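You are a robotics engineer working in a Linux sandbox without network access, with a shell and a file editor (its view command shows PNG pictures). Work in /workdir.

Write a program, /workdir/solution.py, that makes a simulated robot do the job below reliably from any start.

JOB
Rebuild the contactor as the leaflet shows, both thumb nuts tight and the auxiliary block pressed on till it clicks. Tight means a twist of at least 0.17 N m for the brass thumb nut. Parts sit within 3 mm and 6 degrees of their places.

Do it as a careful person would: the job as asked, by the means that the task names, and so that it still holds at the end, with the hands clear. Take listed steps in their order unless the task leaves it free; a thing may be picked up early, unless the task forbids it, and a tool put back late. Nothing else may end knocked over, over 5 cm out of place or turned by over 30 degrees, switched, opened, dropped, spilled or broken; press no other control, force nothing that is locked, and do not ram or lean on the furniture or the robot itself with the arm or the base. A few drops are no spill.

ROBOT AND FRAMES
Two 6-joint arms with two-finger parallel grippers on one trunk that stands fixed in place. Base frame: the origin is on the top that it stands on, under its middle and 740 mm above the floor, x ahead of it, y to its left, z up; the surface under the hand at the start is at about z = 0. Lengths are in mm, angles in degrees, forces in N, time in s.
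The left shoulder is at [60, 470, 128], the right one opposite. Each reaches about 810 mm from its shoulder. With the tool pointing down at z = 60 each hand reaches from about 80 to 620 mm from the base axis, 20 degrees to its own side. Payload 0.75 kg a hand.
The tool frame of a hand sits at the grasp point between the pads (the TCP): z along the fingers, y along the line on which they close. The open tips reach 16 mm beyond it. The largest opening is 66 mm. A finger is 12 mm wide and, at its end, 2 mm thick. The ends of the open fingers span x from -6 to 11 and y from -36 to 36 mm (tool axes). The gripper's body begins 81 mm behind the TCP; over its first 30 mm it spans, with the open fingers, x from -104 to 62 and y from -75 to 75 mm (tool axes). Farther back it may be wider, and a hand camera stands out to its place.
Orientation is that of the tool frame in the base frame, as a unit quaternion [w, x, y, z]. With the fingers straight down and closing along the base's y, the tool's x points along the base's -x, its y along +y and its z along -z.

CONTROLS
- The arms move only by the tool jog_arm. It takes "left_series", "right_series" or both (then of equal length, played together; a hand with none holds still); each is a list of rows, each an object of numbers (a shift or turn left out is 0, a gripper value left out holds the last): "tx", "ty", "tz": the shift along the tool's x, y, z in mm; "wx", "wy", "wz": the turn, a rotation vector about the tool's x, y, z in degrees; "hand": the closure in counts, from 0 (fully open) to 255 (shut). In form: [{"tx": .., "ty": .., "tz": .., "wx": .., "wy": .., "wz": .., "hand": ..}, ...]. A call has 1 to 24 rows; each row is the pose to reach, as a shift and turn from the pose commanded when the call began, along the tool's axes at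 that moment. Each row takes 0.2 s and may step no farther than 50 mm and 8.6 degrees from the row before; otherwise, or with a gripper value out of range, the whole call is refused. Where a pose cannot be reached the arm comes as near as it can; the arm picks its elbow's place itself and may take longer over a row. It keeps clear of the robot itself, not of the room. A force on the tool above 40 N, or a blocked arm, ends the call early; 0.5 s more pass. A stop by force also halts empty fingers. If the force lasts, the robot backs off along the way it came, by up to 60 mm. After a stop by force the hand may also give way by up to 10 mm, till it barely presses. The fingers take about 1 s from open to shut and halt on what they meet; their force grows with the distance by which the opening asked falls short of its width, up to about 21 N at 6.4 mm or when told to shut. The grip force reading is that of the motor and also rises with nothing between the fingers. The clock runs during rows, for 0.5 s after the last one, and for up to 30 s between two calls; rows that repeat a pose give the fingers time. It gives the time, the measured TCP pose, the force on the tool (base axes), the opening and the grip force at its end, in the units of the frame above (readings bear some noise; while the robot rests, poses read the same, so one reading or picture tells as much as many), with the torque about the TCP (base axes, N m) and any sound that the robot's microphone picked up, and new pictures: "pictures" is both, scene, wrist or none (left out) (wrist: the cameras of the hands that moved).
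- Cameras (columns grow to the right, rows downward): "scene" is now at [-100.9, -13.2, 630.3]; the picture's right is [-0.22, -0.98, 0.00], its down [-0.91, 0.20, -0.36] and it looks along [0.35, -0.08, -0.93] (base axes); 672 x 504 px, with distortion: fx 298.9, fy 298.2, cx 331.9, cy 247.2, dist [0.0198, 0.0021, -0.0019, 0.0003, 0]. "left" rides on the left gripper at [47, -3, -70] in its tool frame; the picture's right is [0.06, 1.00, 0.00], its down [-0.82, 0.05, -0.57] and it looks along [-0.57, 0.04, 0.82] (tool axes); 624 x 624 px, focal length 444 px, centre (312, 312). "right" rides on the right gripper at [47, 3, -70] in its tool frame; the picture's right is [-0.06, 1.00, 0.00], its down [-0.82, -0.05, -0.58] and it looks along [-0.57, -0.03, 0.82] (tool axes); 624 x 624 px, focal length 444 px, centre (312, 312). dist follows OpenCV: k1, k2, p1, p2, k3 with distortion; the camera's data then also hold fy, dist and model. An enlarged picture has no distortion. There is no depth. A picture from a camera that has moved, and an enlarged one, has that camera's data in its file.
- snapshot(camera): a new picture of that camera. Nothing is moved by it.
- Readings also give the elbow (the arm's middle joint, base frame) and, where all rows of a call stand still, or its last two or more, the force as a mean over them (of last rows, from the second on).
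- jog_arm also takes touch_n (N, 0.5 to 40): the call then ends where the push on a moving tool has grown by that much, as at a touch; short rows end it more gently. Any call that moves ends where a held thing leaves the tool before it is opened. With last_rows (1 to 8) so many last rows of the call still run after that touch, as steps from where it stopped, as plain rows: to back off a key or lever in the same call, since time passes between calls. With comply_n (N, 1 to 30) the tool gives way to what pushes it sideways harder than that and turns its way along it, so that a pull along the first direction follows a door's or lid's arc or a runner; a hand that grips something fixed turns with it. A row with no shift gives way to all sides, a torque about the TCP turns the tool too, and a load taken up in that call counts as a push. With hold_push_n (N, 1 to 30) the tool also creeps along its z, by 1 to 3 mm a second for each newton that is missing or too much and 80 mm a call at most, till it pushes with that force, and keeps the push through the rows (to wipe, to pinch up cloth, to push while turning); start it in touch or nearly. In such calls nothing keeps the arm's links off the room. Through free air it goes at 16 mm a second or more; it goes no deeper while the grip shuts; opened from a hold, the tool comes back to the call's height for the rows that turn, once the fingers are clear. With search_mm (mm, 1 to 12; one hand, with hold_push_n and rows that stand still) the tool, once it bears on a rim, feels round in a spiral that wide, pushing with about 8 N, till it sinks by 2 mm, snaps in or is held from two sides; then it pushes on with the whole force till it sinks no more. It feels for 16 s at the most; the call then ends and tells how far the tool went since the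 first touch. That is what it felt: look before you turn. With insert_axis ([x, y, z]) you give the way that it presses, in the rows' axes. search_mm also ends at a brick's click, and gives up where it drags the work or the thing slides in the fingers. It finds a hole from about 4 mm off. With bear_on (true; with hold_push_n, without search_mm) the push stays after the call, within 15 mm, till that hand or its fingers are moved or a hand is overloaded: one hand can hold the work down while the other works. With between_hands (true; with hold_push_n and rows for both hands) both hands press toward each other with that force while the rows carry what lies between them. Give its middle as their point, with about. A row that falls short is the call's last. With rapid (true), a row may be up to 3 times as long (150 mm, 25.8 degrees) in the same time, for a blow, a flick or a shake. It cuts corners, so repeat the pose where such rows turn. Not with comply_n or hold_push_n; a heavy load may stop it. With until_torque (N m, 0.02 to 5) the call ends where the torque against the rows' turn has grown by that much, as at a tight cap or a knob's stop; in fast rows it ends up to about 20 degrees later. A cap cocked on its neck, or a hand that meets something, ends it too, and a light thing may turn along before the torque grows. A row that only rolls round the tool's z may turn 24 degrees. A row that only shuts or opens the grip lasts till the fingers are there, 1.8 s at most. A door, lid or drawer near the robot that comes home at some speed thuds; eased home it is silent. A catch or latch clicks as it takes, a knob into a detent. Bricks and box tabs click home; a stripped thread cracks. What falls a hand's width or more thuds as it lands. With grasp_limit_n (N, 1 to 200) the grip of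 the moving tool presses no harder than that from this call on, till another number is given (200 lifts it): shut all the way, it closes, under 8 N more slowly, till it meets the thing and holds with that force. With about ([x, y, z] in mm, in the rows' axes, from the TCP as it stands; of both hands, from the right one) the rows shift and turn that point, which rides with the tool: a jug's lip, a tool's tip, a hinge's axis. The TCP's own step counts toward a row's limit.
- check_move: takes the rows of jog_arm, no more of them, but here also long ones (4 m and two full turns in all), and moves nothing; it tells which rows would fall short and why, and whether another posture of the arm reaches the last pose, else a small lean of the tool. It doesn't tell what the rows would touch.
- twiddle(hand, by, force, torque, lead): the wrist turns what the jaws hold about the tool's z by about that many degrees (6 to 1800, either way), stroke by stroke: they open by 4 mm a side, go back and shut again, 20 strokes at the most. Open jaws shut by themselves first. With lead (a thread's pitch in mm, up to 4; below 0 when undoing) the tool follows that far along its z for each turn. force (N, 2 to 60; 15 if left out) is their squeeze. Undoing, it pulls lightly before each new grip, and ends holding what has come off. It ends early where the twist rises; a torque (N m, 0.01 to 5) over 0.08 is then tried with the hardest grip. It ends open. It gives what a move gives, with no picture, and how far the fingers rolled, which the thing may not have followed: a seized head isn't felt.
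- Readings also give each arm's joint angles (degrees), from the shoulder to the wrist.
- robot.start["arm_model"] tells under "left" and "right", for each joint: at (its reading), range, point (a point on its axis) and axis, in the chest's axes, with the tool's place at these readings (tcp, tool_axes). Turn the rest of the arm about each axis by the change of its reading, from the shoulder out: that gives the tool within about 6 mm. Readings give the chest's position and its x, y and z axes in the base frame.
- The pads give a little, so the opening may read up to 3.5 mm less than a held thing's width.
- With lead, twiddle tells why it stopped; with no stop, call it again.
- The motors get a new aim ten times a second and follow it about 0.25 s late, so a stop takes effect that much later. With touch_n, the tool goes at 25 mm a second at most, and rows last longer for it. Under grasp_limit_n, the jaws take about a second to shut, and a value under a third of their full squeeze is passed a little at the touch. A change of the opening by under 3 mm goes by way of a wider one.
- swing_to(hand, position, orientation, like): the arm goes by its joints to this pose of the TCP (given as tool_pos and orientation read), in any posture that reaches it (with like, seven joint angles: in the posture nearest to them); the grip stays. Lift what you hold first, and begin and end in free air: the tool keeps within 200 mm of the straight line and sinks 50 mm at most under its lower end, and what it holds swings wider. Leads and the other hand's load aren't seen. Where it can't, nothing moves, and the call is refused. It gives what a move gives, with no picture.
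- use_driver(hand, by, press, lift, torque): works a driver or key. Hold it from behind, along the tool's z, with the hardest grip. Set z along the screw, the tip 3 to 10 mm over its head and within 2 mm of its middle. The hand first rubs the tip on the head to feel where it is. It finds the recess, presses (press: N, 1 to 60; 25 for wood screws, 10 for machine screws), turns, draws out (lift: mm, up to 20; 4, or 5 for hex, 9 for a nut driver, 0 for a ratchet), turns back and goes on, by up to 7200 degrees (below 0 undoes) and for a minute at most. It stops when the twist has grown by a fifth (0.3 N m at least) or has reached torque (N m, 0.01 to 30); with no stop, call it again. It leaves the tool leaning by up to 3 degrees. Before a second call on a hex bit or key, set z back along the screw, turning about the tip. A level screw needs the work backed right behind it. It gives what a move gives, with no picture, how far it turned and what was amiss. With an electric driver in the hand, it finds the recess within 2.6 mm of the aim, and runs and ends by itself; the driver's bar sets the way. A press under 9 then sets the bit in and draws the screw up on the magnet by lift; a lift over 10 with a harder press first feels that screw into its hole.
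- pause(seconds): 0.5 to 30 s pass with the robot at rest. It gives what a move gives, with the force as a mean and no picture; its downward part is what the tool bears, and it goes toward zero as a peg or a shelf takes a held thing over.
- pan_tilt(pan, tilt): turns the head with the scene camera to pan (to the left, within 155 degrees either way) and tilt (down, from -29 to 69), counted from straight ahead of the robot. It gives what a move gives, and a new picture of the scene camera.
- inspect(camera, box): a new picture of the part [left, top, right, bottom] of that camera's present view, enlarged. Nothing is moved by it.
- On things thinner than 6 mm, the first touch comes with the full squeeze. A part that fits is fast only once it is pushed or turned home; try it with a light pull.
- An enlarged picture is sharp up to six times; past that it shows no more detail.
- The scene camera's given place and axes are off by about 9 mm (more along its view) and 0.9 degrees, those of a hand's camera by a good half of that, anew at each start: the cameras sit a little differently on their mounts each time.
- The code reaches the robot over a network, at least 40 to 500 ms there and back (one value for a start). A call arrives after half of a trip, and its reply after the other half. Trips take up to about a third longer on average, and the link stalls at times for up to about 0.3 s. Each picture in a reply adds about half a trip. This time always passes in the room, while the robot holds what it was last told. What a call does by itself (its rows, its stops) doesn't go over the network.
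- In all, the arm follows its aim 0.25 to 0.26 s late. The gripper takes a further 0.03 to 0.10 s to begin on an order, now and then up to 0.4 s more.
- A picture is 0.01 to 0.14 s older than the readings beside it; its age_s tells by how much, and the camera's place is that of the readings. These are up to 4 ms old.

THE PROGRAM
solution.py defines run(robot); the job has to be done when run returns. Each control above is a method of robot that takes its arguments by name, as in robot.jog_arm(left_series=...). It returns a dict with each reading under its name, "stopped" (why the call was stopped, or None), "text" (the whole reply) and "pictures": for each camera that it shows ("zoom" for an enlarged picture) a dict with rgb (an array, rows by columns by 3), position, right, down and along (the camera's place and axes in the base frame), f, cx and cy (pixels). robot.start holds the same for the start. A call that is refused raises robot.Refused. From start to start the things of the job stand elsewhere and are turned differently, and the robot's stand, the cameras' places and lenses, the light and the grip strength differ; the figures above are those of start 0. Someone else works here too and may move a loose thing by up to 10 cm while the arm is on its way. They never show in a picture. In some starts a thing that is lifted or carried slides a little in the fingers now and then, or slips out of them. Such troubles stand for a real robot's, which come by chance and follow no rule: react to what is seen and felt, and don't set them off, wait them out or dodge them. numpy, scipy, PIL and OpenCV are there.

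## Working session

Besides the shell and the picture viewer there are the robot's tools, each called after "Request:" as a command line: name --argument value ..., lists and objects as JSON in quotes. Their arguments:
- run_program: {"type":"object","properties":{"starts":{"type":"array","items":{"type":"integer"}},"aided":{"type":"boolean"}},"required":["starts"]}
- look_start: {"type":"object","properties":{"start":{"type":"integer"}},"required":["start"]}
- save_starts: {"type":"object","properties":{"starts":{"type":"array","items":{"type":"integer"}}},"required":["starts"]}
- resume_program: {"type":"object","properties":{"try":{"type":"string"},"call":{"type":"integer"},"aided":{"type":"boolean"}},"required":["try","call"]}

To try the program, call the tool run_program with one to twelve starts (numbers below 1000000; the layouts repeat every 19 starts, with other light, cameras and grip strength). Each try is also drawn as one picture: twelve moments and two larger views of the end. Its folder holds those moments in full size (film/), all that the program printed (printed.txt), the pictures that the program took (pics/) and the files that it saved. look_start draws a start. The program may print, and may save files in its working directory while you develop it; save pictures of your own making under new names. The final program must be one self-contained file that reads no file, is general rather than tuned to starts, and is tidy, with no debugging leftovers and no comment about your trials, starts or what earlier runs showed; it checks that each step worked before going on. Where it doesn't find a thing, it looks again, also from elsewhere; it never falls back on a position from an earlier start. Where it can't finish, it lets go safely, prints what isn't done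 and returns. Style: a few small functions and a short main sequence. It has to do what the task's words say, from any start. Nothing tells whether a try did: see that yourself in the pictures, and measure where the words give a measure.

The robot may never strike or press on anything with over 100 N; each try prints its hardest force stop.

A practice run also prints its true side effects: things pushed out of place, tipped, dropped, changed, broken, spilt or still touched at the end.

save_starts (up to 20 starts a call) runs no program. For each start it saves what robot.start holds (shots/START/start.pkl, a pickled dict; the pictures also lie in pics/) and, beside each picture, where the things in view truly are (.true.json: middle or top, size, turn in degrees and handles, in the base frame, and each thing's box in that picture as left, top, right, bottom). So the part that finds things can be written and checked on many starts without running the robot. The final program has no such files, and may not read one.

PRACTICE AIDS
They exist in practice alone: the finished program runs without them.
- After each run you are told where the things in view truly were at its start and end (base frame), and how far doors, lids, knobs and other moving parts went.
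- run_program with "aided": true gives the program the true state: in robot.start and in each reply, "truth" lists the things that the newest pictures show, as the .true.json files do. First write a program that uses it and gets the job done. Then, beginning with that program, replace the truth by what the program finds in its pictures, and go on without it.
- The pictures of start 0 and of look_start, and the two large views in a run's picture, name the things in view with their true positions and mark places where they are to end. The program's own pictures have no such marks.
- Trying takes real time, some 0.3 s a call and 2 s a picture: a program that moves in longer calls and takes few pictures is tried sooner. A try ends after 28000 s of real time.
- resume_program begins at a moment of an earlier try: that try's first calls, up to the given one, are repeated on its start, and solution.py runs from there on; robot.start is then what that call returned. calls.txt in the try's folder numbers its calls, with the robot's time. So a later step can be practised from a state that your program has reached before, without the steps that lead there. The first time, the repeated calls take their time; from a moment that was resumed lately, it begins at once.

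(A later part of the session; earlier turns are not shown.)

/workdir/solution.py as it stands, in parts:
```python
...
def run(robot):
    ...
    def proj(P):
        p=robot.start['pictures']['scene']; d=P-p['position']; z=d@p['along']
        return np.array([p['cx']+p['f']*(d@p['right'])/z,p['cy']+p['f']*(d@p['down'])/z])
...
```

View /tmp/a.png

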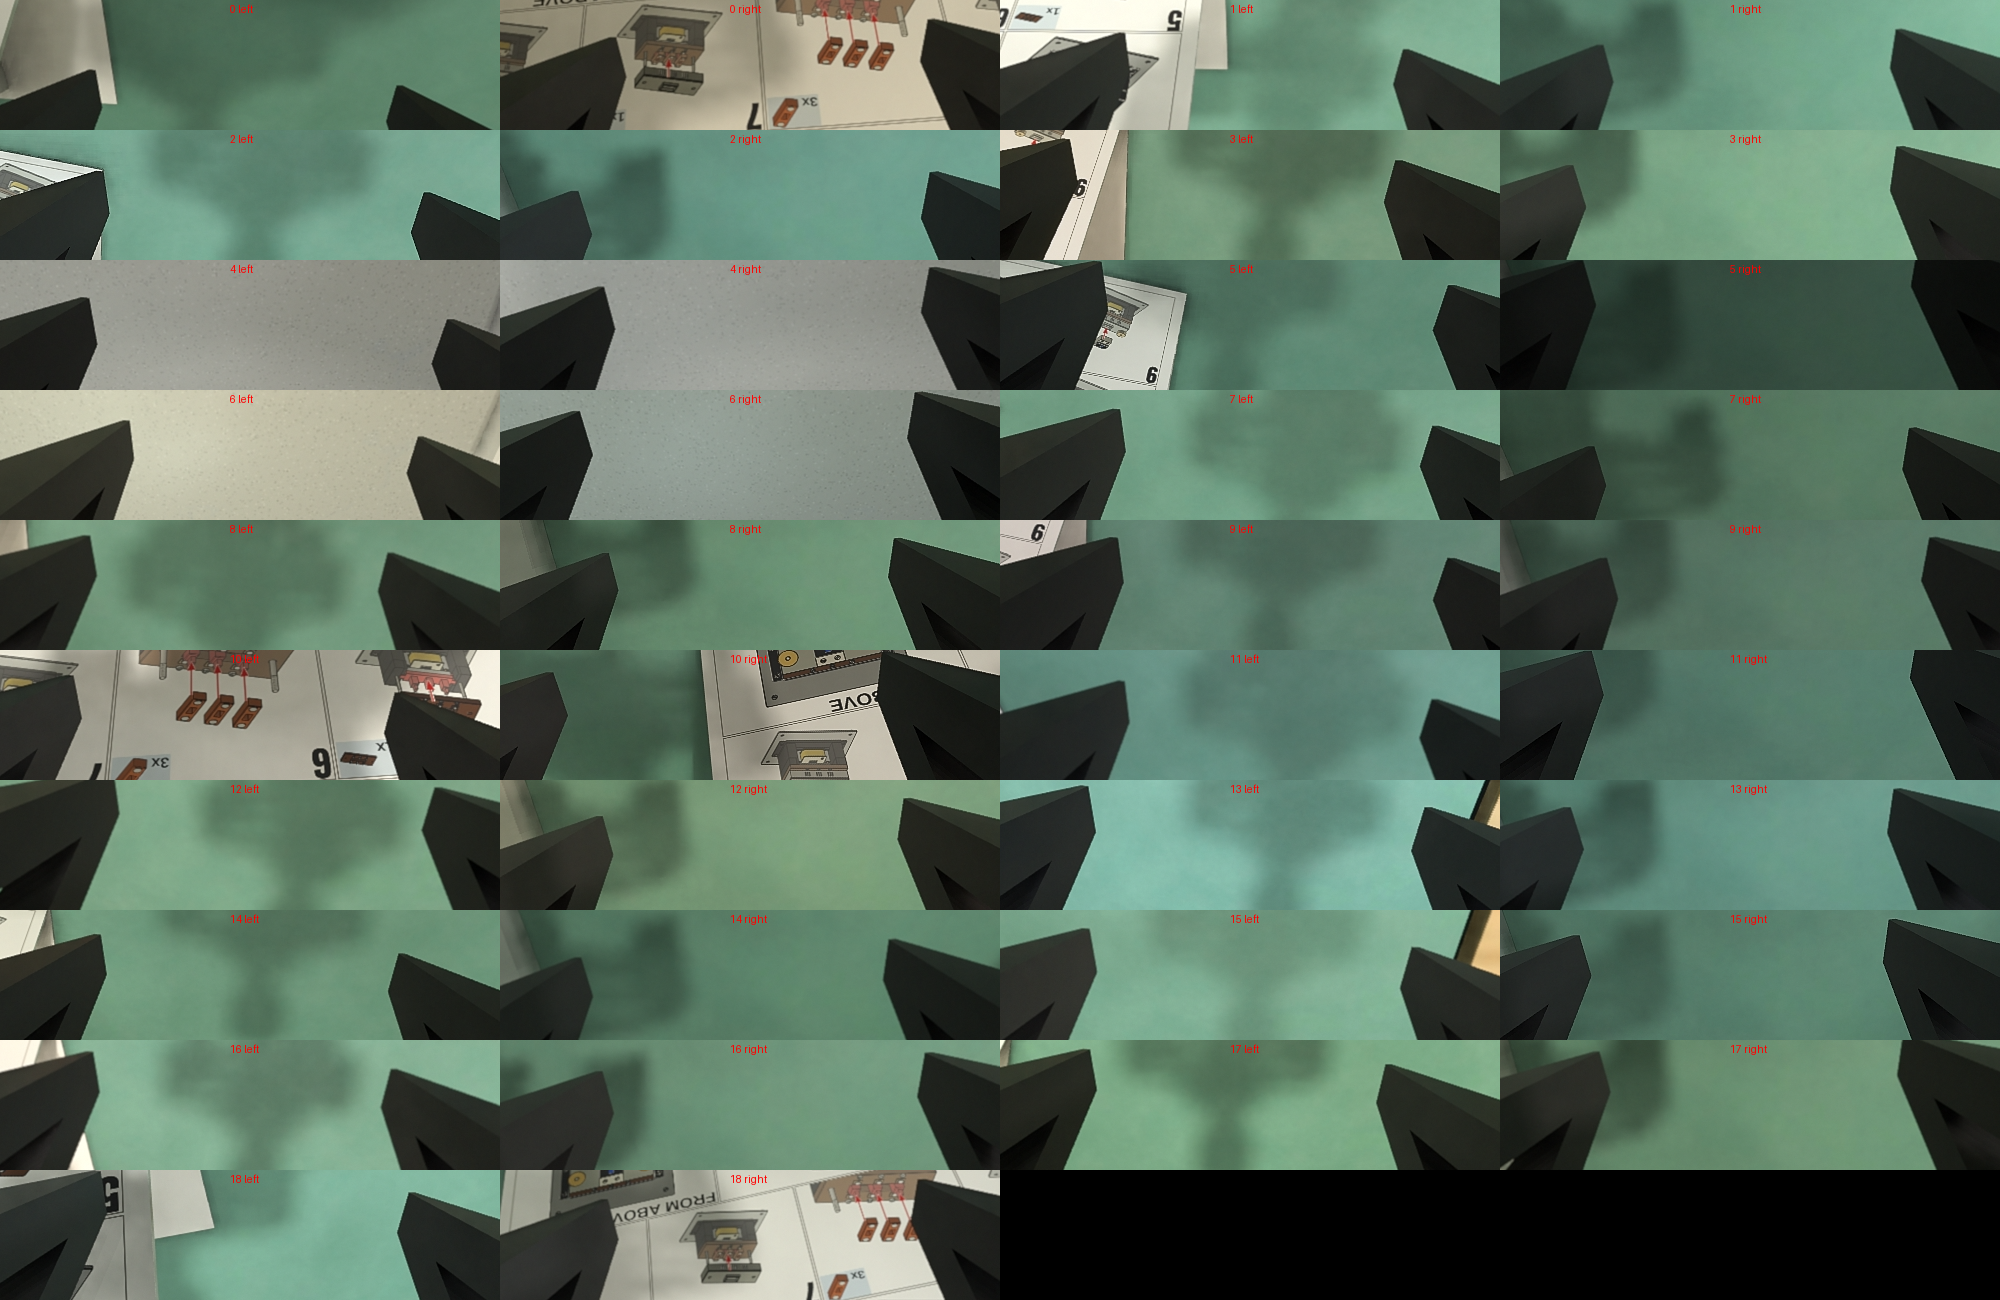

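```bash
cd /workdir; cat > dev/p0_head.py <<'EOF'
import cv2
import numpy as np
from scipy.spatial.transform import Rotation

# ---------------------------------------------------------------- poses (4 x 4, mm and degrees)


def pose(shift=(0, 0, 0), turn=(0, 0, 0)):
    T = np.eye(4)
    T[:3, :3] = Rotation.from_rotvec(np.asarray(turn, float), degrees=True).as_matrix()
    T[:3, 3] = shift
    return T


def inv(T):
    out = np.eye(4)
    out[:3, :3] = T[:3, :3].T
    out[:3, 3] = -T[:3, :3].T @ T[:3, 3]
    return out


def six(T):
    """The shift and the rotation vector of a pose."""
    return np.r_[T[:3, 3], Rotation.from_matrix(T[:3, :3]).as_rotvec(degrees=True)]


def carry(T, points):
    return np.asarray(points, float) @ T[:3, :3].T + T[:3, 3]


def shifted(T, shift):
    return pose(shift) @ T


def norm(v):
    return np.linalg.norm(v, axis=-1)


def unit(v):
    return v / (norm(v)[..., None] + 1e-9)


def yaw_of(T):
    return np.degrees(np.arctan2(T[1, 0], T[0, 0]))


def tilt_of(T):
    return np.degrees(np.arccos(np.clip(T[2, 2], -1, 1)))


def wrap(angle, period=360):
    return (angle + period / 2) % period - period / 2

EOF
cat > dev/p1_solid.py <<'EOF'

# ---------------------------------------------------------------- shapes, made of convex solids

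PAINT = dict(unknown=(128, 128, 128), mat=(105, 150, 115), wood=(215, 185, 130), black=(28, 27, 25),
             plate=(160, 158, 150), steel=(140, 138, 128), iron=(135, 135, 128), copper=(185, 100, 45),
             silver=(215, 212, 205), beige=(160, 155, 128), tape=(140, 105, 25), brass=(185, 140, 50),
             red=(170, 45, 40), brown=(135, 88, 68), grey=(175, 175, 165), white=(195, 190, 175),
             blue=(70, 100, 180), hole=(45, 38, 28), finger=(28, 28, 25))
PAINT_NO = {name: k for k, name in enumerate(PAINT)}
CHROMA = np.float32([1, 1.5, 1.5])


def lab(rgb):
    return cv2.cvtColor(np.asarray(rgb, np.float32) / 255, cv2.COLOR_RGB2Lab) * CHROMA


PAINT_LAB = lab([list(PAINT.values())])[0]


def loft(low, high, paint, traced=True):
    """A convex solid between two anticlockwise rings; only traced solids give edges to look for."""
    return np.array(low, float), np.array(high, float), PAINT_NO[paint], traced


def box(size, z, paint, at=(0, 0), corner=0, taper=0, traced=True):
    def ring(a, b, height):
        angles = (0, 30, 60, 90) if corner else (45,)
        return [(at[0] + sx * (a - corner) + corner * np.cos(np.radians(90 * k + t)),
                 at[1] + sy * (b - corner) + corner * np.sin(np.radians(90 * k + t)), height)
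                for k, (sx, sy) in enumerate(((1, 1), (-1, 1), (-1, -1), (1, -1))) for t in angles]
    a, b = size[0] / 2, size[1] / 2
    return loft(ring(a, b, z[0]), ring(a - taper, b - taper, z[1]), paint, traced)


def disc(width, z, paint, at=(0, 0), sides=16, traced=True):
    t = np.arange(sides) * 2 * np.pi / sides
    ring = at + np.c_[np.cos(t), np.sin(t)] * width / (1 + np.cos(np.pi / sides))
    return loft(np.c_[ring, np.full(sides, z[0])], np.c_[ring, np.full(sides, z[1])], paint, traced)


def frame(size, window, z, paint, traced=True):
    """A box with a rectangular window through it."""
    (a, b), (c, d) = size, window
    return ([box((a, (b - d) / 2), z, paint, (0, s * (b + d) / 4), traced=traced) for s in (-1, 1)]
            + [box(((a - c) / 2, d), z, paint, (s * (a + c) / 4, 0), traced=traced) for s in (-1, 1)])


def pairs(x, y=0):
    return sorted({(a * x, b * y) for a in (-1, 1) for b in (-1, 1)})


class Shape:
    """Corners, face planes and edges of a list of solids."""

    def __init__(self, solids):
        corners, planes, edges, paints, self.spans = [], [], [], [], []
        v = f = 0
        for low, high, paint, traced in solids:
            n = len(low)
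            i, j = np.arange(n), (np.arange(n) + 1) % n
            normals = np.vstack([unit(np.cross(low[j] - low, high - low)), [0, 0, -1], [0, 0, 1]])
            planes.append(np.c_[normals, (normals * np.vstack([low, low[:1], high[:1]])).sum(1)])
            corners.append(np.vstack([low, high]))
            paints += [paint] * (n + 2)
            if traced:
                edges += [np.c_[v + i, v + j, f + i, np.full(n, f + n)],
                          np.c_[v + n + i, v + n + j, f + i, np.full(n, f + n + 1)],
                          np.c_[v + j, v + n + j, f + i, f + j]]
            self.spans.append((v, f, f + n + 2))
            v, f = v + 2 * n, f + n + 2
        self.corners, self.planes = np.vstack(corners), np.vstack(planes)
        self.edges, self.paints = np.vstack(edges), np.array(paints)
        self.sharp = (self.planes[self.edges[:, 2], :3] * self.planes[self.edges[:, 3], :3]).sum(1) < 0.7
        self.low, self.high = self.corners.min(0), self.corners.max(0)
        self.middle = (self.low + self.high) / 2

EOF
cat > dev/p3_vision.py <<'EOF'

# ---------------------------------------------------------------- fitting shapes to pictures


class View:
    """A picture. Its bodies are pairs of a shape and its pose in the camera's frame."""

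    def __init__(self, picture):
        self.rgb = np.asarray(picture["rgb"])
        self.f = float(picture["f"])
        self.centre = np.array([picture["cx"], picture["cy"]]) - 0.5
        self.size = np.array(self.rgb.shape[1::-1])
        self.lab = cv2.GaussianBlur(lab(self.rgb), (0, 0), 0.7)
        self.told = np.eye(4)
        u, _, vt = np.linalg.svd(np.c_[picture["right"], picture["down"], picture["along"]])
        self.told[:3, :3], self.told[:3, 3] = u @ vt, picture["position"]

    def pixels(self, points):
        return self.centre + self.f * points[..., :2] / np.maximum(points[..., 2:], 1)

    def rays(self, pixels):
        return np.c_[(pixels - self.centre) / self.f, np.ones(len(pixels))]

    def inside(self, pixels, margin=3):
        return ((pixels > margin) & (pixels < self.size - 1 - margin)).all(-1)

    def cast(self, pixels, bodies):
        """Depth, paint and face normal of what the bodies show at these pixels."""
        rays = self.rays(pixels)
        depth, paint, normal = np.full(len(rays), 1e6), np.zeros(len(rays), int), np.zeros((len(rays), 3))
        for shape, T in bodies:
            corners = carry(T, shape.corners)
            spots, firsts = self.pixels(corners), [span[0] for span in shape.spans]
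            lows, highs = np.minimum.reduceat(spots, firsts), np.maximum.reduceat(spots, firsts)
            near = np.flatnonzero(((pixels >= lows.min(0)) & (pixels <= highs.max(0))).all(1))
            if not len(near) or corners[:, 2].max() < 1:
                continue
            normals = shape.planes[:, :3] @ T[:3, :3].T
            offsets = shape.planes[:, 3] + normals @ T[:3, 3]
            x, y = pixels[near].T
            for (_, a, b), low, high in zip(shape.spans, lows, highs):
                k = near[(x >= low[0]) & (x <= high[0]) & (y >= low[1]) & (y <= high[1])]
                if len(k):
                    slope = rays[k] @ normals[a:b].T + 1e-12
                    t = offsets[a:b] / slope
                    entry = np.where(slope < 0, t, -1e9)
                    t_in, face = entry.max(1), a + entry.argmax(1)
                    hit = (t_in <= np.where(slope > 0, t, 1e9).min(1)) & (t_in > 1) & (t_in < depth[k] + 1e-3)
                    k, face = k[hit], face[hit]
                    depth[k], paint[k], normal[k] = t_in[hit], shape.paints[face], normals[face]
        return depth, paint, normal

    def colours(self, pixels):
        flat = pixels.reshape(len(pixels), -1, 2).astype(np.float32)
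        out = cv2.remap(self.lab, flat, None, cv2.INTER_LINEAR, borderMode=cv2.BORDER_REPLICATE)
        return out.reshape(pixels.shape[:-1] + (3,))


class Outline:
    """Points on the edges of some bodies that should show in a view, and the colour step at each.

    The bodies are given in a frame of their own, which lies at T in the camera's frame."""

    def __init__(self, view, bodies, T, others=(), step=5.0):
        found = [self.edge_points(view, shape, at, T, step) for shape, at in bodies]
        self.points, self.tangents = (np.vstack([part[k] for part in found]) for k in (0, 1))
        self.source = np.vstack([np.c_[np.full(len(part[2]), k), part[2]] for k, part in enumerate(found)])
        spots, across, points = self.project(view, T)
        probes = np.vstack([spots, spots - 1.5 * across, spots + 1.5 * across])
        depth, paint, normal = view.cast(probes, [(s, T @ at) for s, at in bodies] + list(others))
        depth, paint, normal = depth.reshape(3, -1), paint.reshape(3, -1), normal.reshape(3, -1, 3)
        z = points[:, 2]
        change = PAINT_LAB[paint[2]] - PAINT_LAB[paint[1]]
        crease = (normal[1] * normal[2]).sum(1) < 0.7
        keep = (depth[0] > z - 0.4) & (depth[1:].min(0) > z * 0.97) & ((paint[1] != paint[2]) | crease)
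        keep &= paint[1:].min(0) != PAINT_NO["black"]
        keep &= (paint[1] != PAINT_NO["finger"]) | (paint[2] != PAINT_NO["finger"])
        signed = (paint[1:].min(0) > 0) & (norm(change) > 22)
        self.change = (unit(change) * signed[:, None])[keep]
        self.weight = np.where(paint[1] == paint[2], 0.5, 1.0)[keep]
        self.points, self.tangents, self.source = self.points[keep], self.tangents[keep], self.source[keep]

    @staticmethod
    def edge_points(view, shape, at, T, step):
        eye = inv(T @ at)[:3, 3]
        facing = (shape.planes[:, :3] @ eye > shape.planes[:, 3])[shape.edges[:, 2:]].sum(1)
        edges = shape.edges[(facing == 1) | ((facing == 2) & shape.sharp)]
        a, b = (carry(at, shape.corners[edges[:, k]]) for k in (0, 1))
        ends = carry(T, a), carry(T, b)
        length = np.minimum(norm(view.pixels(ends[0]) - view.pixels(ends[1])), 1500) + 1e-6
        length[(ends[0][:, 2] < 5) | (ends[1][:, 2] < 5)] = 1e-6
        total = np.cumsum(length)
        along = np.arange(step / 2, total[-1], step)
        k = np.searchsorted(total, along)
        t = 1 - (total[k] - along) / length[k]
        points = a[k] + t[:, None] * (b - a)[k]
        keep = view.inside(view.pixels(carry(T, points)))
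        return points[keep], unit(b - a)[k][keep], np.c_[edges[k, :2], t][keep]

    def project(self, view, T):
        points = carry(T, self.points)
        spots = view.pixels(points)
        along = unit(view.pixels(carry(T, self.points + 0.1 * self.tangents)) - spots)
        return spots, along[:, ::-1] * (1, -1), points

    def strength(self, steps):
        """How well colour steps (points, samples, 3) agree with the steps expected."""
        size = norm(steps)
        ahead = np.maximum((steps * self.change[:, None]).sum(-1), 0)
        return np.where(self.change.any(1)[:, None], np.maximum(ahead, 0.25 * size), size)

    def match(self, view, T, reach):
        """The place of the best edge across each point, within reach pixels, and its weight."""
        spots, across, _ = self.project(view, T)
        offsets = np.arange(-reach - 1.5, reach + 1.6, 0.5)
        line = spots[:, None] + offsets[:, None] * across[:, None]
        side = (across[:, ::-1] * (1, -1))[:, None]
        profile = sum(view.colours(line + k * side) for k in (-1.5, 0, 1.5)) / 3
        score = self.strength(profile[:, 4:] - profile[:, :-4])
        left, mid, right, offsets = score[:, :-2], score[:, 1:-1], score[:, 2:], offsets[3:-3]
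        merit = np.where((mid >= left) & (mid > right), np.sqrt(mid), 0) * np.exp(-0.7 * (offsets / reach) ** 2)
        rows, best = np.arange(len(spots)), merit.argmax(1)
        l, m, r = left[rows, best], mid[rows, best], right[rows, best]
        offset = offsets[best] + np.clip(0.25 * (r - l) / np.maximum(2 * m - l - r, 1e-6), -0.25, 0.25)
        weight = np.clip((m - 2) / 8, 0, 1) * (merit[rows, best] > 0) * view.inside(spots) * self.weight
        return spots + offset[:, None] * across, across, weight

    def quality(self, view, T):
        """The share of the outline that lies on an edge in the picture."""
        if len(self.points) < 8:
            return 0.0
        found, _, weight = self.match(view, T, 2.5)
        miss = norm(found - self.project(view, T)[0])
        return float((weight * np.exp(-(miss / 1.2) ** 2)).sum() / self.weight.sum())


def refine(view, outline, T, prior, sigma, reaches):
    """Pulls an outline onto the picture's edges. sigma tells, along the outline's own axes, how far
    it may be from the prior pose. Gives the pose and its covariance."""
    stiffness = np.diag(np.asarray(sigma, float) ** -2) if np.ndim(sigma) == 1 else np.linalg.inv(sigma)
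    hessian = stiffness
    for reach in reaches if len(outline.points) >= 8 else ():
        found, across, weight = outline.match(view, T, reach)
        for _ in range(3):
            points = carry(T, outline.points)
            miss = ((found - view.pixels(points)) * across).sum(1)
            pull = np.c_[across, -(across * points[:, :2]).sum(1) / points[:, 2]] * view.f / points[:, 2:]
            pull = pull @ T[:3, :3]
            jac = np.c_[pull, np.radians(np.cross(outline.points, pull))]
            w = 0.5 * weight / (1 + (miss / (0.3 * reach)) ** 2) ** 2 / (0.25 * reach) ** 2
            hessian = jac.T @ (jac * w[:, None]) + stiffness
            move = np.linalg.solve(hessian, jac.T @ (w * miss) - stiffness @ six(inv(prior) @ T))
            T = T @ pose(move[:3], move[3:])
    return T, np.linalg.inv(hessian)

EOF
cat > dev/models0.py <<'EOF'
P0=dict(
 base=dict(pt=4,sx=70,sy=50,sd=7,ex=136,ey=50,ez=7,esx=62,esy=19,esd=6.5,esz=9,fx=112,fy=60,fz=10,ti=38,to=56,tw=52,tz=66,si=5,sw=12,sz=50,ux=45.5,ud=5,uz=113,px=68,py=20,pz=14),
 core=dict(L=66,W=18,H=36,yh=10,lw=10,cw=14,cz=36,sw=3),
 coil=dict(a=45,b=48,H=22,ft=2,wa=15,wb=19,ta=41,tb=44,sx=15,sy=18,sd=5,sz=23,cr=2),
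 arma=dict(ia=66,ib=18,iz=8,ca=68,cb=22,cz=17,la=82,lb=11,l0=5,l1=17,px=20,pa=10,pb=12,pz=32,qa=4.5,qb=8,qz=42),
 deck=dict(a=112,b=56,H=9,wa=54,wb=14,hx=45.5,hd=6,cx=20,cy=13,ca=8,cz=10,dd=5.5,dz=11,sx=20,sy=24,sd=5,sz=11.5),
 hood=dict(a=112,b=42,H=24,hx=45.5,hd=6,fa=28,fb=19,wa=22,wb=14,fz=29,vx=20,vp=4,va=1.6,v0=7,v1=18),
 bridge=dict(a=11,b=34,H=8.5,wa=5.5,wb=9,dy=12,dd=7,dz=9),
 nut=dict(d=24,H=15,hd=5.5,z0=1),
 aux=dict(a=32,b=42,z0=7,z1=24,ka=32,kb=15,kz=32,ba=7,sx=8,sy=14,sd=6,sz=25.5),
 board=dict(a=200,b=230,H=10),
)
class NS:
    def __init__(s,d): s.__dict__.update(d)
def build(name,p):
    p=NS(p)
    if name=='base':
        S=[box((160,120),(0,p.pt),'plate',corner=2),box((p.ex,p.ey),(p.pt,p.ez),'black',corner=2),box((p.fx,p.fy),(p.pt,p.fz),'black',corner=1)]
        S+=[disc(p.sd,(p.pt,p.pt+.5),'steel',a) for a in pairs(p.sx,p.sy)]
        S+=[disc(p.esd,(p.ez,p.esz),'silver',a) for a in pairs(p.esx,p.esy)]
        for s in (-1,1):
            S+=[box((p.to-p.ti,p.tw),(p.fz,p.sz),'black',(s*(p.to+p.ti)/2,0)),box((p.to-p.ti-p.si,p.tw),(p.sz,p.tz),'black',(s*(p.to+p.ti+p.si)/2,0))]
            S+=[box((p.si,(p.tw-p.sw)/2),(p.sz,p.tz),'black',(s*(p.ti+p.si/2),t*(p.tw+p.sw)/4)) for t in (-1,1)]
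            S+=[disc(p.ud,(p.tz,p.uz),'steel',(s*p.ux,0))]
        return S+frame((p.px+4,p.py+4),(p.px,p.py),(p.fz,p.pz),'black')
    if name=='core':
        S=[box((p.L,p.W),(0,p.yh),'iron'),box((p.cw,p.W),(p.yh,p.cz),'iron')]
        for a in pairs((p.L-p.lw)/2): S+=[box((p.lw,p.W),(p.yh,p.H),'iron',a),box((p.sw,p.W+.02),(p.H-.5,p.H+.02),'copper',a)]
        return S
    if name=='coil':
        return frame((p.a,p.b),(p.wa,p.wb),(0,p.ft),'beige')+frame((p.ta,p.tb),(p.wa+2,p.wb+2),(p.ft,p.H-p.ft),'tape',traced=False)+frame((p.wa+2,p.wb+2),(p.wa,p.wb),(p.ft,p.H-p.ft),'beige')+frame((p.a,p.b),(p.wa,p.wb),(p.H-p.ft,p.H),'beige')+[disc(p.sd,(p.H,p.sz),'brass',(s*p.sx,s*p.sy)) for s in (-1,1)]
    if name=='arma':
        S=[box((p.ia,p.ib),(0,p.iz),'iron'),box((p.ca,p.cb),(p.iz,p.cz),'red',corner=.8)]+[box(((p.la-p.ca)/2,p.lb),(p.l0,p.l1),'red',a) for a in pairs((p.la+p.ca)/4)]
        for x in (-p.px,0,p.px): S+=[box((p.pa,p.pb),(p.cz,p.pz),'red',(x,0)),box((p.qa,p.qb),(p.pz,p.qz),'red',(x,0))]
        return S
    if name=='deck':
        S=frame((p.a,p.b),(p.wa,p.wb),(0,p.H),'brown')+[disc(p.hd,(p.H-1,p.H+.02),'hole',a) for a in pairs(p.hx)]
        for x in (-1,0,1):
            for y in (-1,1): S+=[box((p.ca,p.ca),(p.H,p.cz),'copper',(x*p.cx,y*p.cy)),disc(p.dd,(p.cz,p.dz),'silver',(x*p.cx,y*p.cy)),disc(p.sd,(p.H,p.sz),'silver',(x*p.sx,y*p.sy))]
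        return S
    if name=='hood':
        S=[box((p.a,p.b),(0,p.H),'grey',corner=1.5)]+frame((p.fa,p.fb),(p.wa,p.wb),(p.H,p.fz),'grey')+[disc(p.hd,(p.H-1,p.H+.02),'hole',a) for a in pairs(p.hx)]
        return S+[box((p.va,p.b+.04),(p.v0,p.v1),'hole',(i*p.vx+k*p.vp,0)) for i in (-1,0,1) for k in (-1,0,1)]
    if name=='bridge':
        return frame((p.a,p.b),(p.wa,p.wb),(0,p.H),'copper')+[disc(p.dd,(p.H,p.dz),'silver',a) for a in pairs(0,p.dy)]
    if name=='nut':
        return [disc(p.d,(p.z0,p.H),'brass',sides=32),disc(p.hd,(p.H-1,p.H+.02),'hole')]
    if name=='aux':
        return [box((p.a,p.b),(p.z0,p.z1),'white',corner=1),box((p.ka,p.kb),(p.z1,p.kz),'black',corner=1),box((p.ba,p.ba),(p.kz-1,p.kz+.1),'blue'),box((21,13),(0,p.z0),'white',traced=False)]+[disc(p.sd,(p.z1,p.sz),'steel',a) for a in pairs(p.sx,p.sy)]
    if name=='board':
        return [box((p.a,p.b),(0,p.H),'wood',corner=1.5)]
def fingers(width,p=None):
    p=NS(p or F0); S=[]
    for s in (-1,1):
        def ring(x0,x1,t,z):
            y0,y1=sorted((s*width/2,s*(width/2+t)))
            return [(x1,y1,z),(x0,y1,z),(x0,y0,z),(x1,y0,z)]
        S.append(loft(ring(p.b0,p.b1,p.bt,-50),ring(p.t0,p.t1,p.tt,p.z),'finger'))
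    return S
F0=dict(b0=-12,b1=18,bt=20,t0=-6,t1=6,tt=2,z=16)
EOF
cat > dev/tools.py <<'EOF'
import sys,pickle,json,time
for f in ('p0_head','p1_solid','p3_vision'): exec(open(f'/workdir/dev/{f}.py').read())
np.set_printoptions(suppress=True,linewidth=200,precision=2)
def draw(view,items,scale=1.0,crop=None,gamma=0.8):
    im=(255*(view.rgb/255.)**gamma).astype(np.uint8)
    o=np.zeros(2)
    if crop is not None:
        im=im[crop[1]:crop[3],crop[0]:crop[2]]; o=np.array(crop[:2])
    im=cv2.resize(im,None,fx=scale,fy=scale,interpolation=cv2.INTER_CUBIC)
    for ol,T,col in items:
        if len(ol.points)==0: continue
        s,a,_=ol.project(view,T)
        for p in (s-o+.5)*scale-.5: cv2.circle(im,(int(p[0]*16),int(p[1]*16)),12,col,-1,cv2.LINE_AA,4)
    return im
def sheet(ims,out,cols=3,labels=None):
    h=max(i.shape[0] for i in ims);w=max(i.shape[1] for i in ims)
    W=np.zeros((h*((len(ims)+cols-1)//cols),w*cols,3),np.uint8)
    for k,i in enumerate(ims):
        i=i.copy()
        if labels: cv2.putText(i,str(labels[k]),(4,16),0,.5,(255,255,0),1)
        W[h*(k//cols):h*(k//cols)+i.shape[0],w*(k%cols):w*(k%cols)+i.shape[1]]=i
    cv2.imwrite(out,W[...,::-1])
def loadpic(path):
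    p=json.load(open(path+'.json')); p['rgb']=cv2.imread(path+'.png')[...,::-1].copy(); return p
EOF
cat > /tmp/t1.py <<'EOF'
exec(open('/workdir/dev/tools.py').read()); exec(open('/workdir/dev/models0.py').read())
def mount(h):
    s=1 if h=='left' else -1
    T=np.eye(4); U,_,V=np.linalg.svd(np.array([[.0603*s,.9982,0],[-.8168,.0495*s,-.5748],[-.5738,.0346*s,.8183]]).T); T[:3,:3]=U@V; T[:3,3]=[47,-3*s,-70]; return T
ims=[]
for n,h in (('083_left','left'),('115_right','right')):
    v=View(loadpic('/workdir/runs/005_start3/pics/'+n)); T=inv(mount(h))
    t=time.time(); ol=Outline(v,[(Shape(fingers(66)),np.eye(4))],T); print(time.time()-t)
    ims.append(draw(v,[(ol,T,(255,0,255))],1.5,gamma=.5))
sheet(ims,'/tmp/a.png',2)
EOF
python3 /tmp/t1.py
```

```text
0.0055561065673828125
0.0022580623626708984
```

View /tmp/a.png

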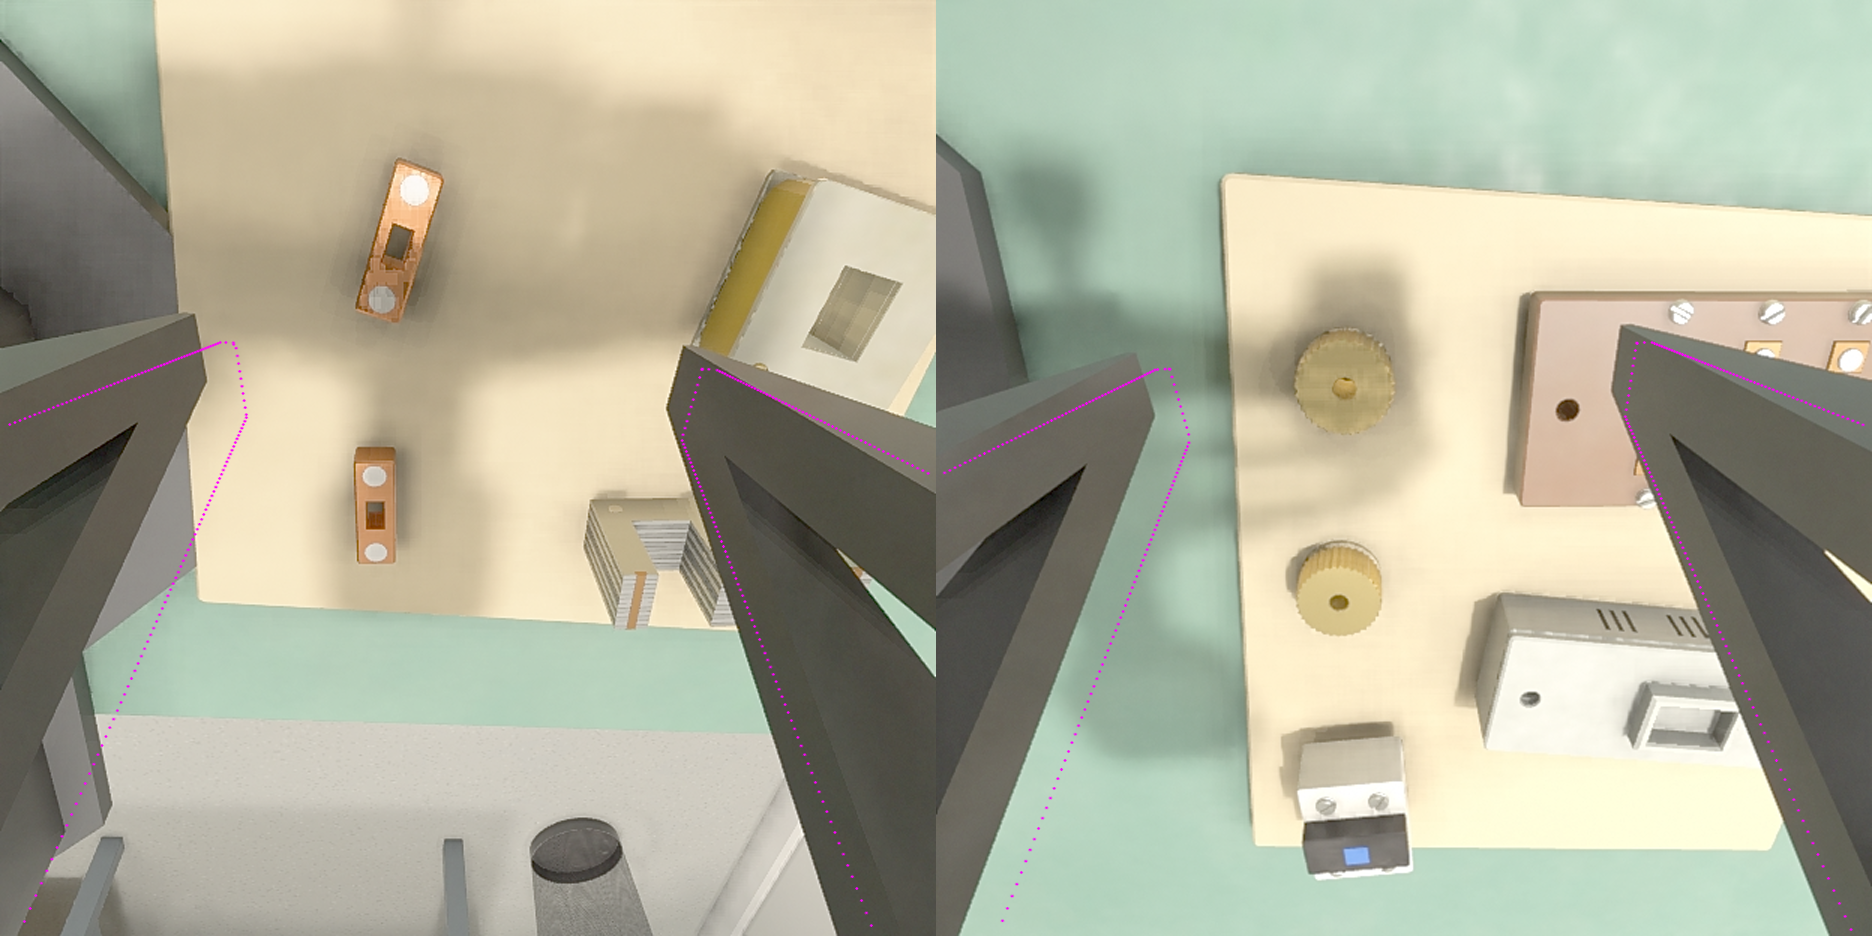

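```bash
cd /workdir; python3 - <<'EOF'
s=open('dev/p3_vision.py').read()
s=s.replace('''        self.told = np.eye(4)
''','''        self.slope_maps = {}
        self.told = np.eye(4)
''')
s=s.replace('''

class Outline:''','''
    def slopes(self, shrink, pad):
        """Colour slopes (3 along x, 3 along y) of the shrunk picture, levelled to a length under 1."""
        if shrink not in self.slope_maps:
            small = cv2.GaussianBlur(self.lab, (0, 0), 0.6 * shrink)[::shrink, ::shrink]
            g = np.dstack([cv2.Sobel(small, cv2.CV_32F, 1 - k, k, scale=0.25) for k in (0, 1)])
            self.slope_maps[shrink] = g / np.sqrt((g * g).sum(-1, keepdims=True) + 60)
        return np.pad(self.slope_maps[shrink], ((pad, pad), (pad, pad), (0, 0)))


class Outline:''')
s=s.replace('''    def quality(self''','''    def slide(self, view, T, reach, shrink, count=2):
        """The best few shifts of the whole outline in the picture, as (score, shift)."""
        spots, across, _ = self.project(view, T)
        k = np.flatnonzero(view.inside(spots))
        k = k[::len(k) // 300 + 1]
        if len(k) < 8:
            return []
        pad = int(reach / shrink) + 1
        cells = np.lib.stride_tricks.sliding_window_view(view.slopes(shrink, pad + 1), (2 * pad + 1,) * 2, (0, 1))
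        x, y = np.round(spots[k] / shrink).astype(int).T + 1
        cells, across = cells[y, x].reshape(len(k), 2, 3, -1), across[k].astype(np.float32)
        steps = cells[:, 0] * across[:, :1, None] + cells[:, 1] * across[:, 1:, None]
        power = (steps * steps).sum(1)
        ahead = np.maximum(np.einsum("nc,ncs->ns", self.change[k].astype(np.float32), steps), 0)
        agree = np.where(self.change[k].any(1)[:, None], 1.3 * ahead * np.sqrt(power), power - 0.25)
        score = (self.weight[k] @ agree / self.weight[k].sum()).reshape(2 * pad + 1, -1)
        y, x = np.nonzero(score >= cv2.dilate(score, np.ones((5, 5))))
        return [(score[y[i], x[i]], (np.array([x[i], y[i]]) - pad) * shrink) for i in np.argsort(-score[y, x])[:count]]

    def quality(self''')
s=s.replace('''    stiffness = np.diag(np.asarray(sigma, float) ** -2) if np.ndim(sigma) == 1 else np.linalg.inv(sigma)
    hessian = stiffness
''','''    hessian = stiffness = np.linalg.inv(spread(sigma))
''')
s=s.replace('''            pull = np.c_[across, -(across * points[:, :2]).sum(1) / points[:, 2]] * view.f / points[:, 2:]
            pull = pull @ T[:3, :3]
            jac = np.c_[pull, np.radians(np.cross(outline.points, pull))]
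''','''            jac = image_motion(view, T, outline.points, across)
''').replace('''            points = carry(T, outline.points)
            miss = ((found - view.pixels(points)) * across).sum(1)
''','''            miss = ((found - view.pixels(carry(T, outline.points))) * across).sum(1)
''')
s=s.replace('''def refine(''','''def spread(sigma):
    return np.diag(np.square(sigma)).astype(float) if np.ndim(sigma) == 1 else sigma


def image_motion(view, T, points, across):
    """How far the points move across the picture for each mm and degree that their frame moves."""
    seen = carry(T, points)
    pull = np.c_[across, -(across * seen[:, :2]).sum(1) / seen[:, 2]] * view.f / seen[:, 2:] @ T[:3, :3]
    return np.c_[pull, np.radians(np.cross(points, pull))]


def refine(''')
s+='''
def locate(view, bodies, prior, sigma, others=(), starts=None, keep=3):
    """Finds the bodies near a prior pose in the camera's frame: (pose, covariance, quality)."""
    sigma, trials, outline = spread(sigma), [], None
    for T in [prior] if starts is None else starts:
        outline = Outline(view, bodies, T, others)
        if len(outline.points) < 8:
            continue
        middle = np.tile(outline.points.mean(0), (2, 1))
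        jac = image_motion(view, T, middle, np.eye(2))
        blur = jac @ sigma @ jac.T + np.eye(2)
        reach = min(2.5 * np.sqrt(blur.diagonal().max()) + 3, 90)
        shrink = int(np.clip(round(reach / 14), 1, 4))
        for score, shift in outline.slide(view, T, reach, shrink):
            goal, moved = view.pixels(carry(T, middle[0])) + shift, T
            for _ in range(2):
                move = sigma @ jac.T @ np.linalg.solve(blur, goal - view.pixels(carry(moved, middle[0])))
                moved = moved @ pose(move[:3], move[3:])
            trials.append((score, moved, T, shrink))
    best = (prior, sigma, 0.0)
    for _, T, start, shrink in sorted(trials, key=lambda trial: -trial[0])[:keep]:
        T, _ = refine(view, Outline(view, bodies, T, others), T, start, sigma, (2 + 2.5 * shrink, 2 + 1.5 * shrink, 3.5))
        outline = Outline(view, bodies, T, others, 3.5)
        T, cov = refine(view, outline, T, start, sigma, (3.5, 2.5, 2))
        quality = outline.quality(view, T)
        if quality > best[2]:
            best = (T, cov, quality)
    return best

'''
open('dev/p3_vision.py','w').write(s)
EOF
cat >> dev/tools.py <<'EOF'
def mount(h):
    s=1 if h=='left' else -1
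    T=np.eye(4); U,_,V=np.linalg.svd(np.array([[.0603*s,.9982,0],[-.8168,.0495*s,-.5748],[-.5738,.0346*s,.8183]]).T); T[:3,:3]=U@V; T[:3,3]=[47,-3*s,-70]; return T
def adj(T):
    A=np.zeros((6,6));R=T[:3,:3];p=T[:3,3]
    A[:3,:3]=A[3:,3:]=R; A[:3,3:]=np.radians(np.array([[0,-p[2],p[1]],[p[2],0,-p[0]],[-p[1],p[0],0]])@R); return A
EOF
cat > /tmp/t2.py <<'EOF'
exec(open('/workdir/dev/tools.py').read()); exec(open('/workdir/dev/models0.py').read())
from scipy.optimize import least_squares
F=dict(F0); views=[]
for i in (2,3,4,6,7,8,9,11,12,13,14,15,16,17):
    d=pickle.load(open(f'/workdir/shots/{i}/start.pkl','rb'))
    for h in ('left','right'): views.append([View(d['pictures'][h]),h,None,d[h+'_width']])
keys=['b0','b1','bt','tt','t0']
for it in range(5):
    M=[]
    for V in views:
        v,h,T,w=V; b=[(Shape(fingers(w,F)),np.eye(4))]
        if it<3: T,_,q=locate(v,b,inv(mount(h)),[4,4,4,.5,.5,.5])
        ol=Outline(v,b,T); V[2]=T
        M.append((ol,)+ol.match(v,T,[10,8,5,3,3][it]))
    def res(x):
        G=dict(F); G.update(zip(keys,x)); out=[]
        for k,(V,(ol,fo,ac,w)) in enumerate(zip(views,M)):
            C=Shape(fingers(V[3],G)).corners; s=ol.source; P=C[s[:,1].astype(int)]*(1-s[:,3:])+C[s[:,2].astype(int)]*s[:,3:]
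            d=x[len(keys)+6*k:][:6]; T=V[2]@pose(d[:3],d[3:])
            out+=[((fo-V[0].pixels(carry(T,P)))*ac).sum(1)*w*.5, six(mount(V[1])@T)/[4,4,4,.5,.5,.5]]
        return np.concatenate(out)
    r=least_squares(res,np.r_[[F[k] for k in keys],np.zeros(6*len(views))],loss='soft_l1',max_nfev=6)
    F.update(zip(keys,r.x))
    for k,V in enumerate(views): d=r.x[len(keys)+6*k:][:6]; V[2]=V[2]@pose(d[:3],d[3:])
    print({k:round(float(x),2) for k,x in F.items()},r.cost)
E=np.array([six(mount(V[1])@V[2]) for V in views]); print(E.mean(0),E.std(0))
sheet([draw(V[0],[(m[0],V[2],(255,0,255))],1,gamma=.5) for V,m in list(zip(views,M))[2:5]],'/tmp/a.png')
EOF
time python3 /tmp/t2.py
```

```text
{'b0': -13.8, 'b1': 21.1, 'bt': 21.46, 't0': -4.42, 't1': 6.0, 'tt': 0.42, 'z': 16.0} 1718.0072913413314
{'b0': -14.59, 'b1': 22.6, 'bt': 20.15, 't0': -4.07, 't1': 6.0, 'tt': 0.85, 'z': 16.0} 364.8872007172977
{'b0': -14.9, 'b1': 22.53, 'bt': 19.98, 't0': -4.09, 't1': 6.0, 'tt': 1.18, 'z': 16.0} 146.66571885235646
{'b0': -15.09, 'b1': 22.39, 'bt': 19.92, 't0': -4.15, 't1': 6.0, 'tt': 1.17, 'z': 16.0} 120.74582283511698
{'b0': -15.17, 'b1': 22.4, 'bt': 19.68, 't0': -4.17, 't1': 6.0, 'tt': 1.15, 'z': 16.0} 119.7057611725142
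[ 2.68  0.26  0.33 -0.08  0.04 -0.08] [2.79 2.86 4.13 0.67 0.44 0.44]
real	2m0.682s
user	1m45.330s
sys	0m0.958s
```

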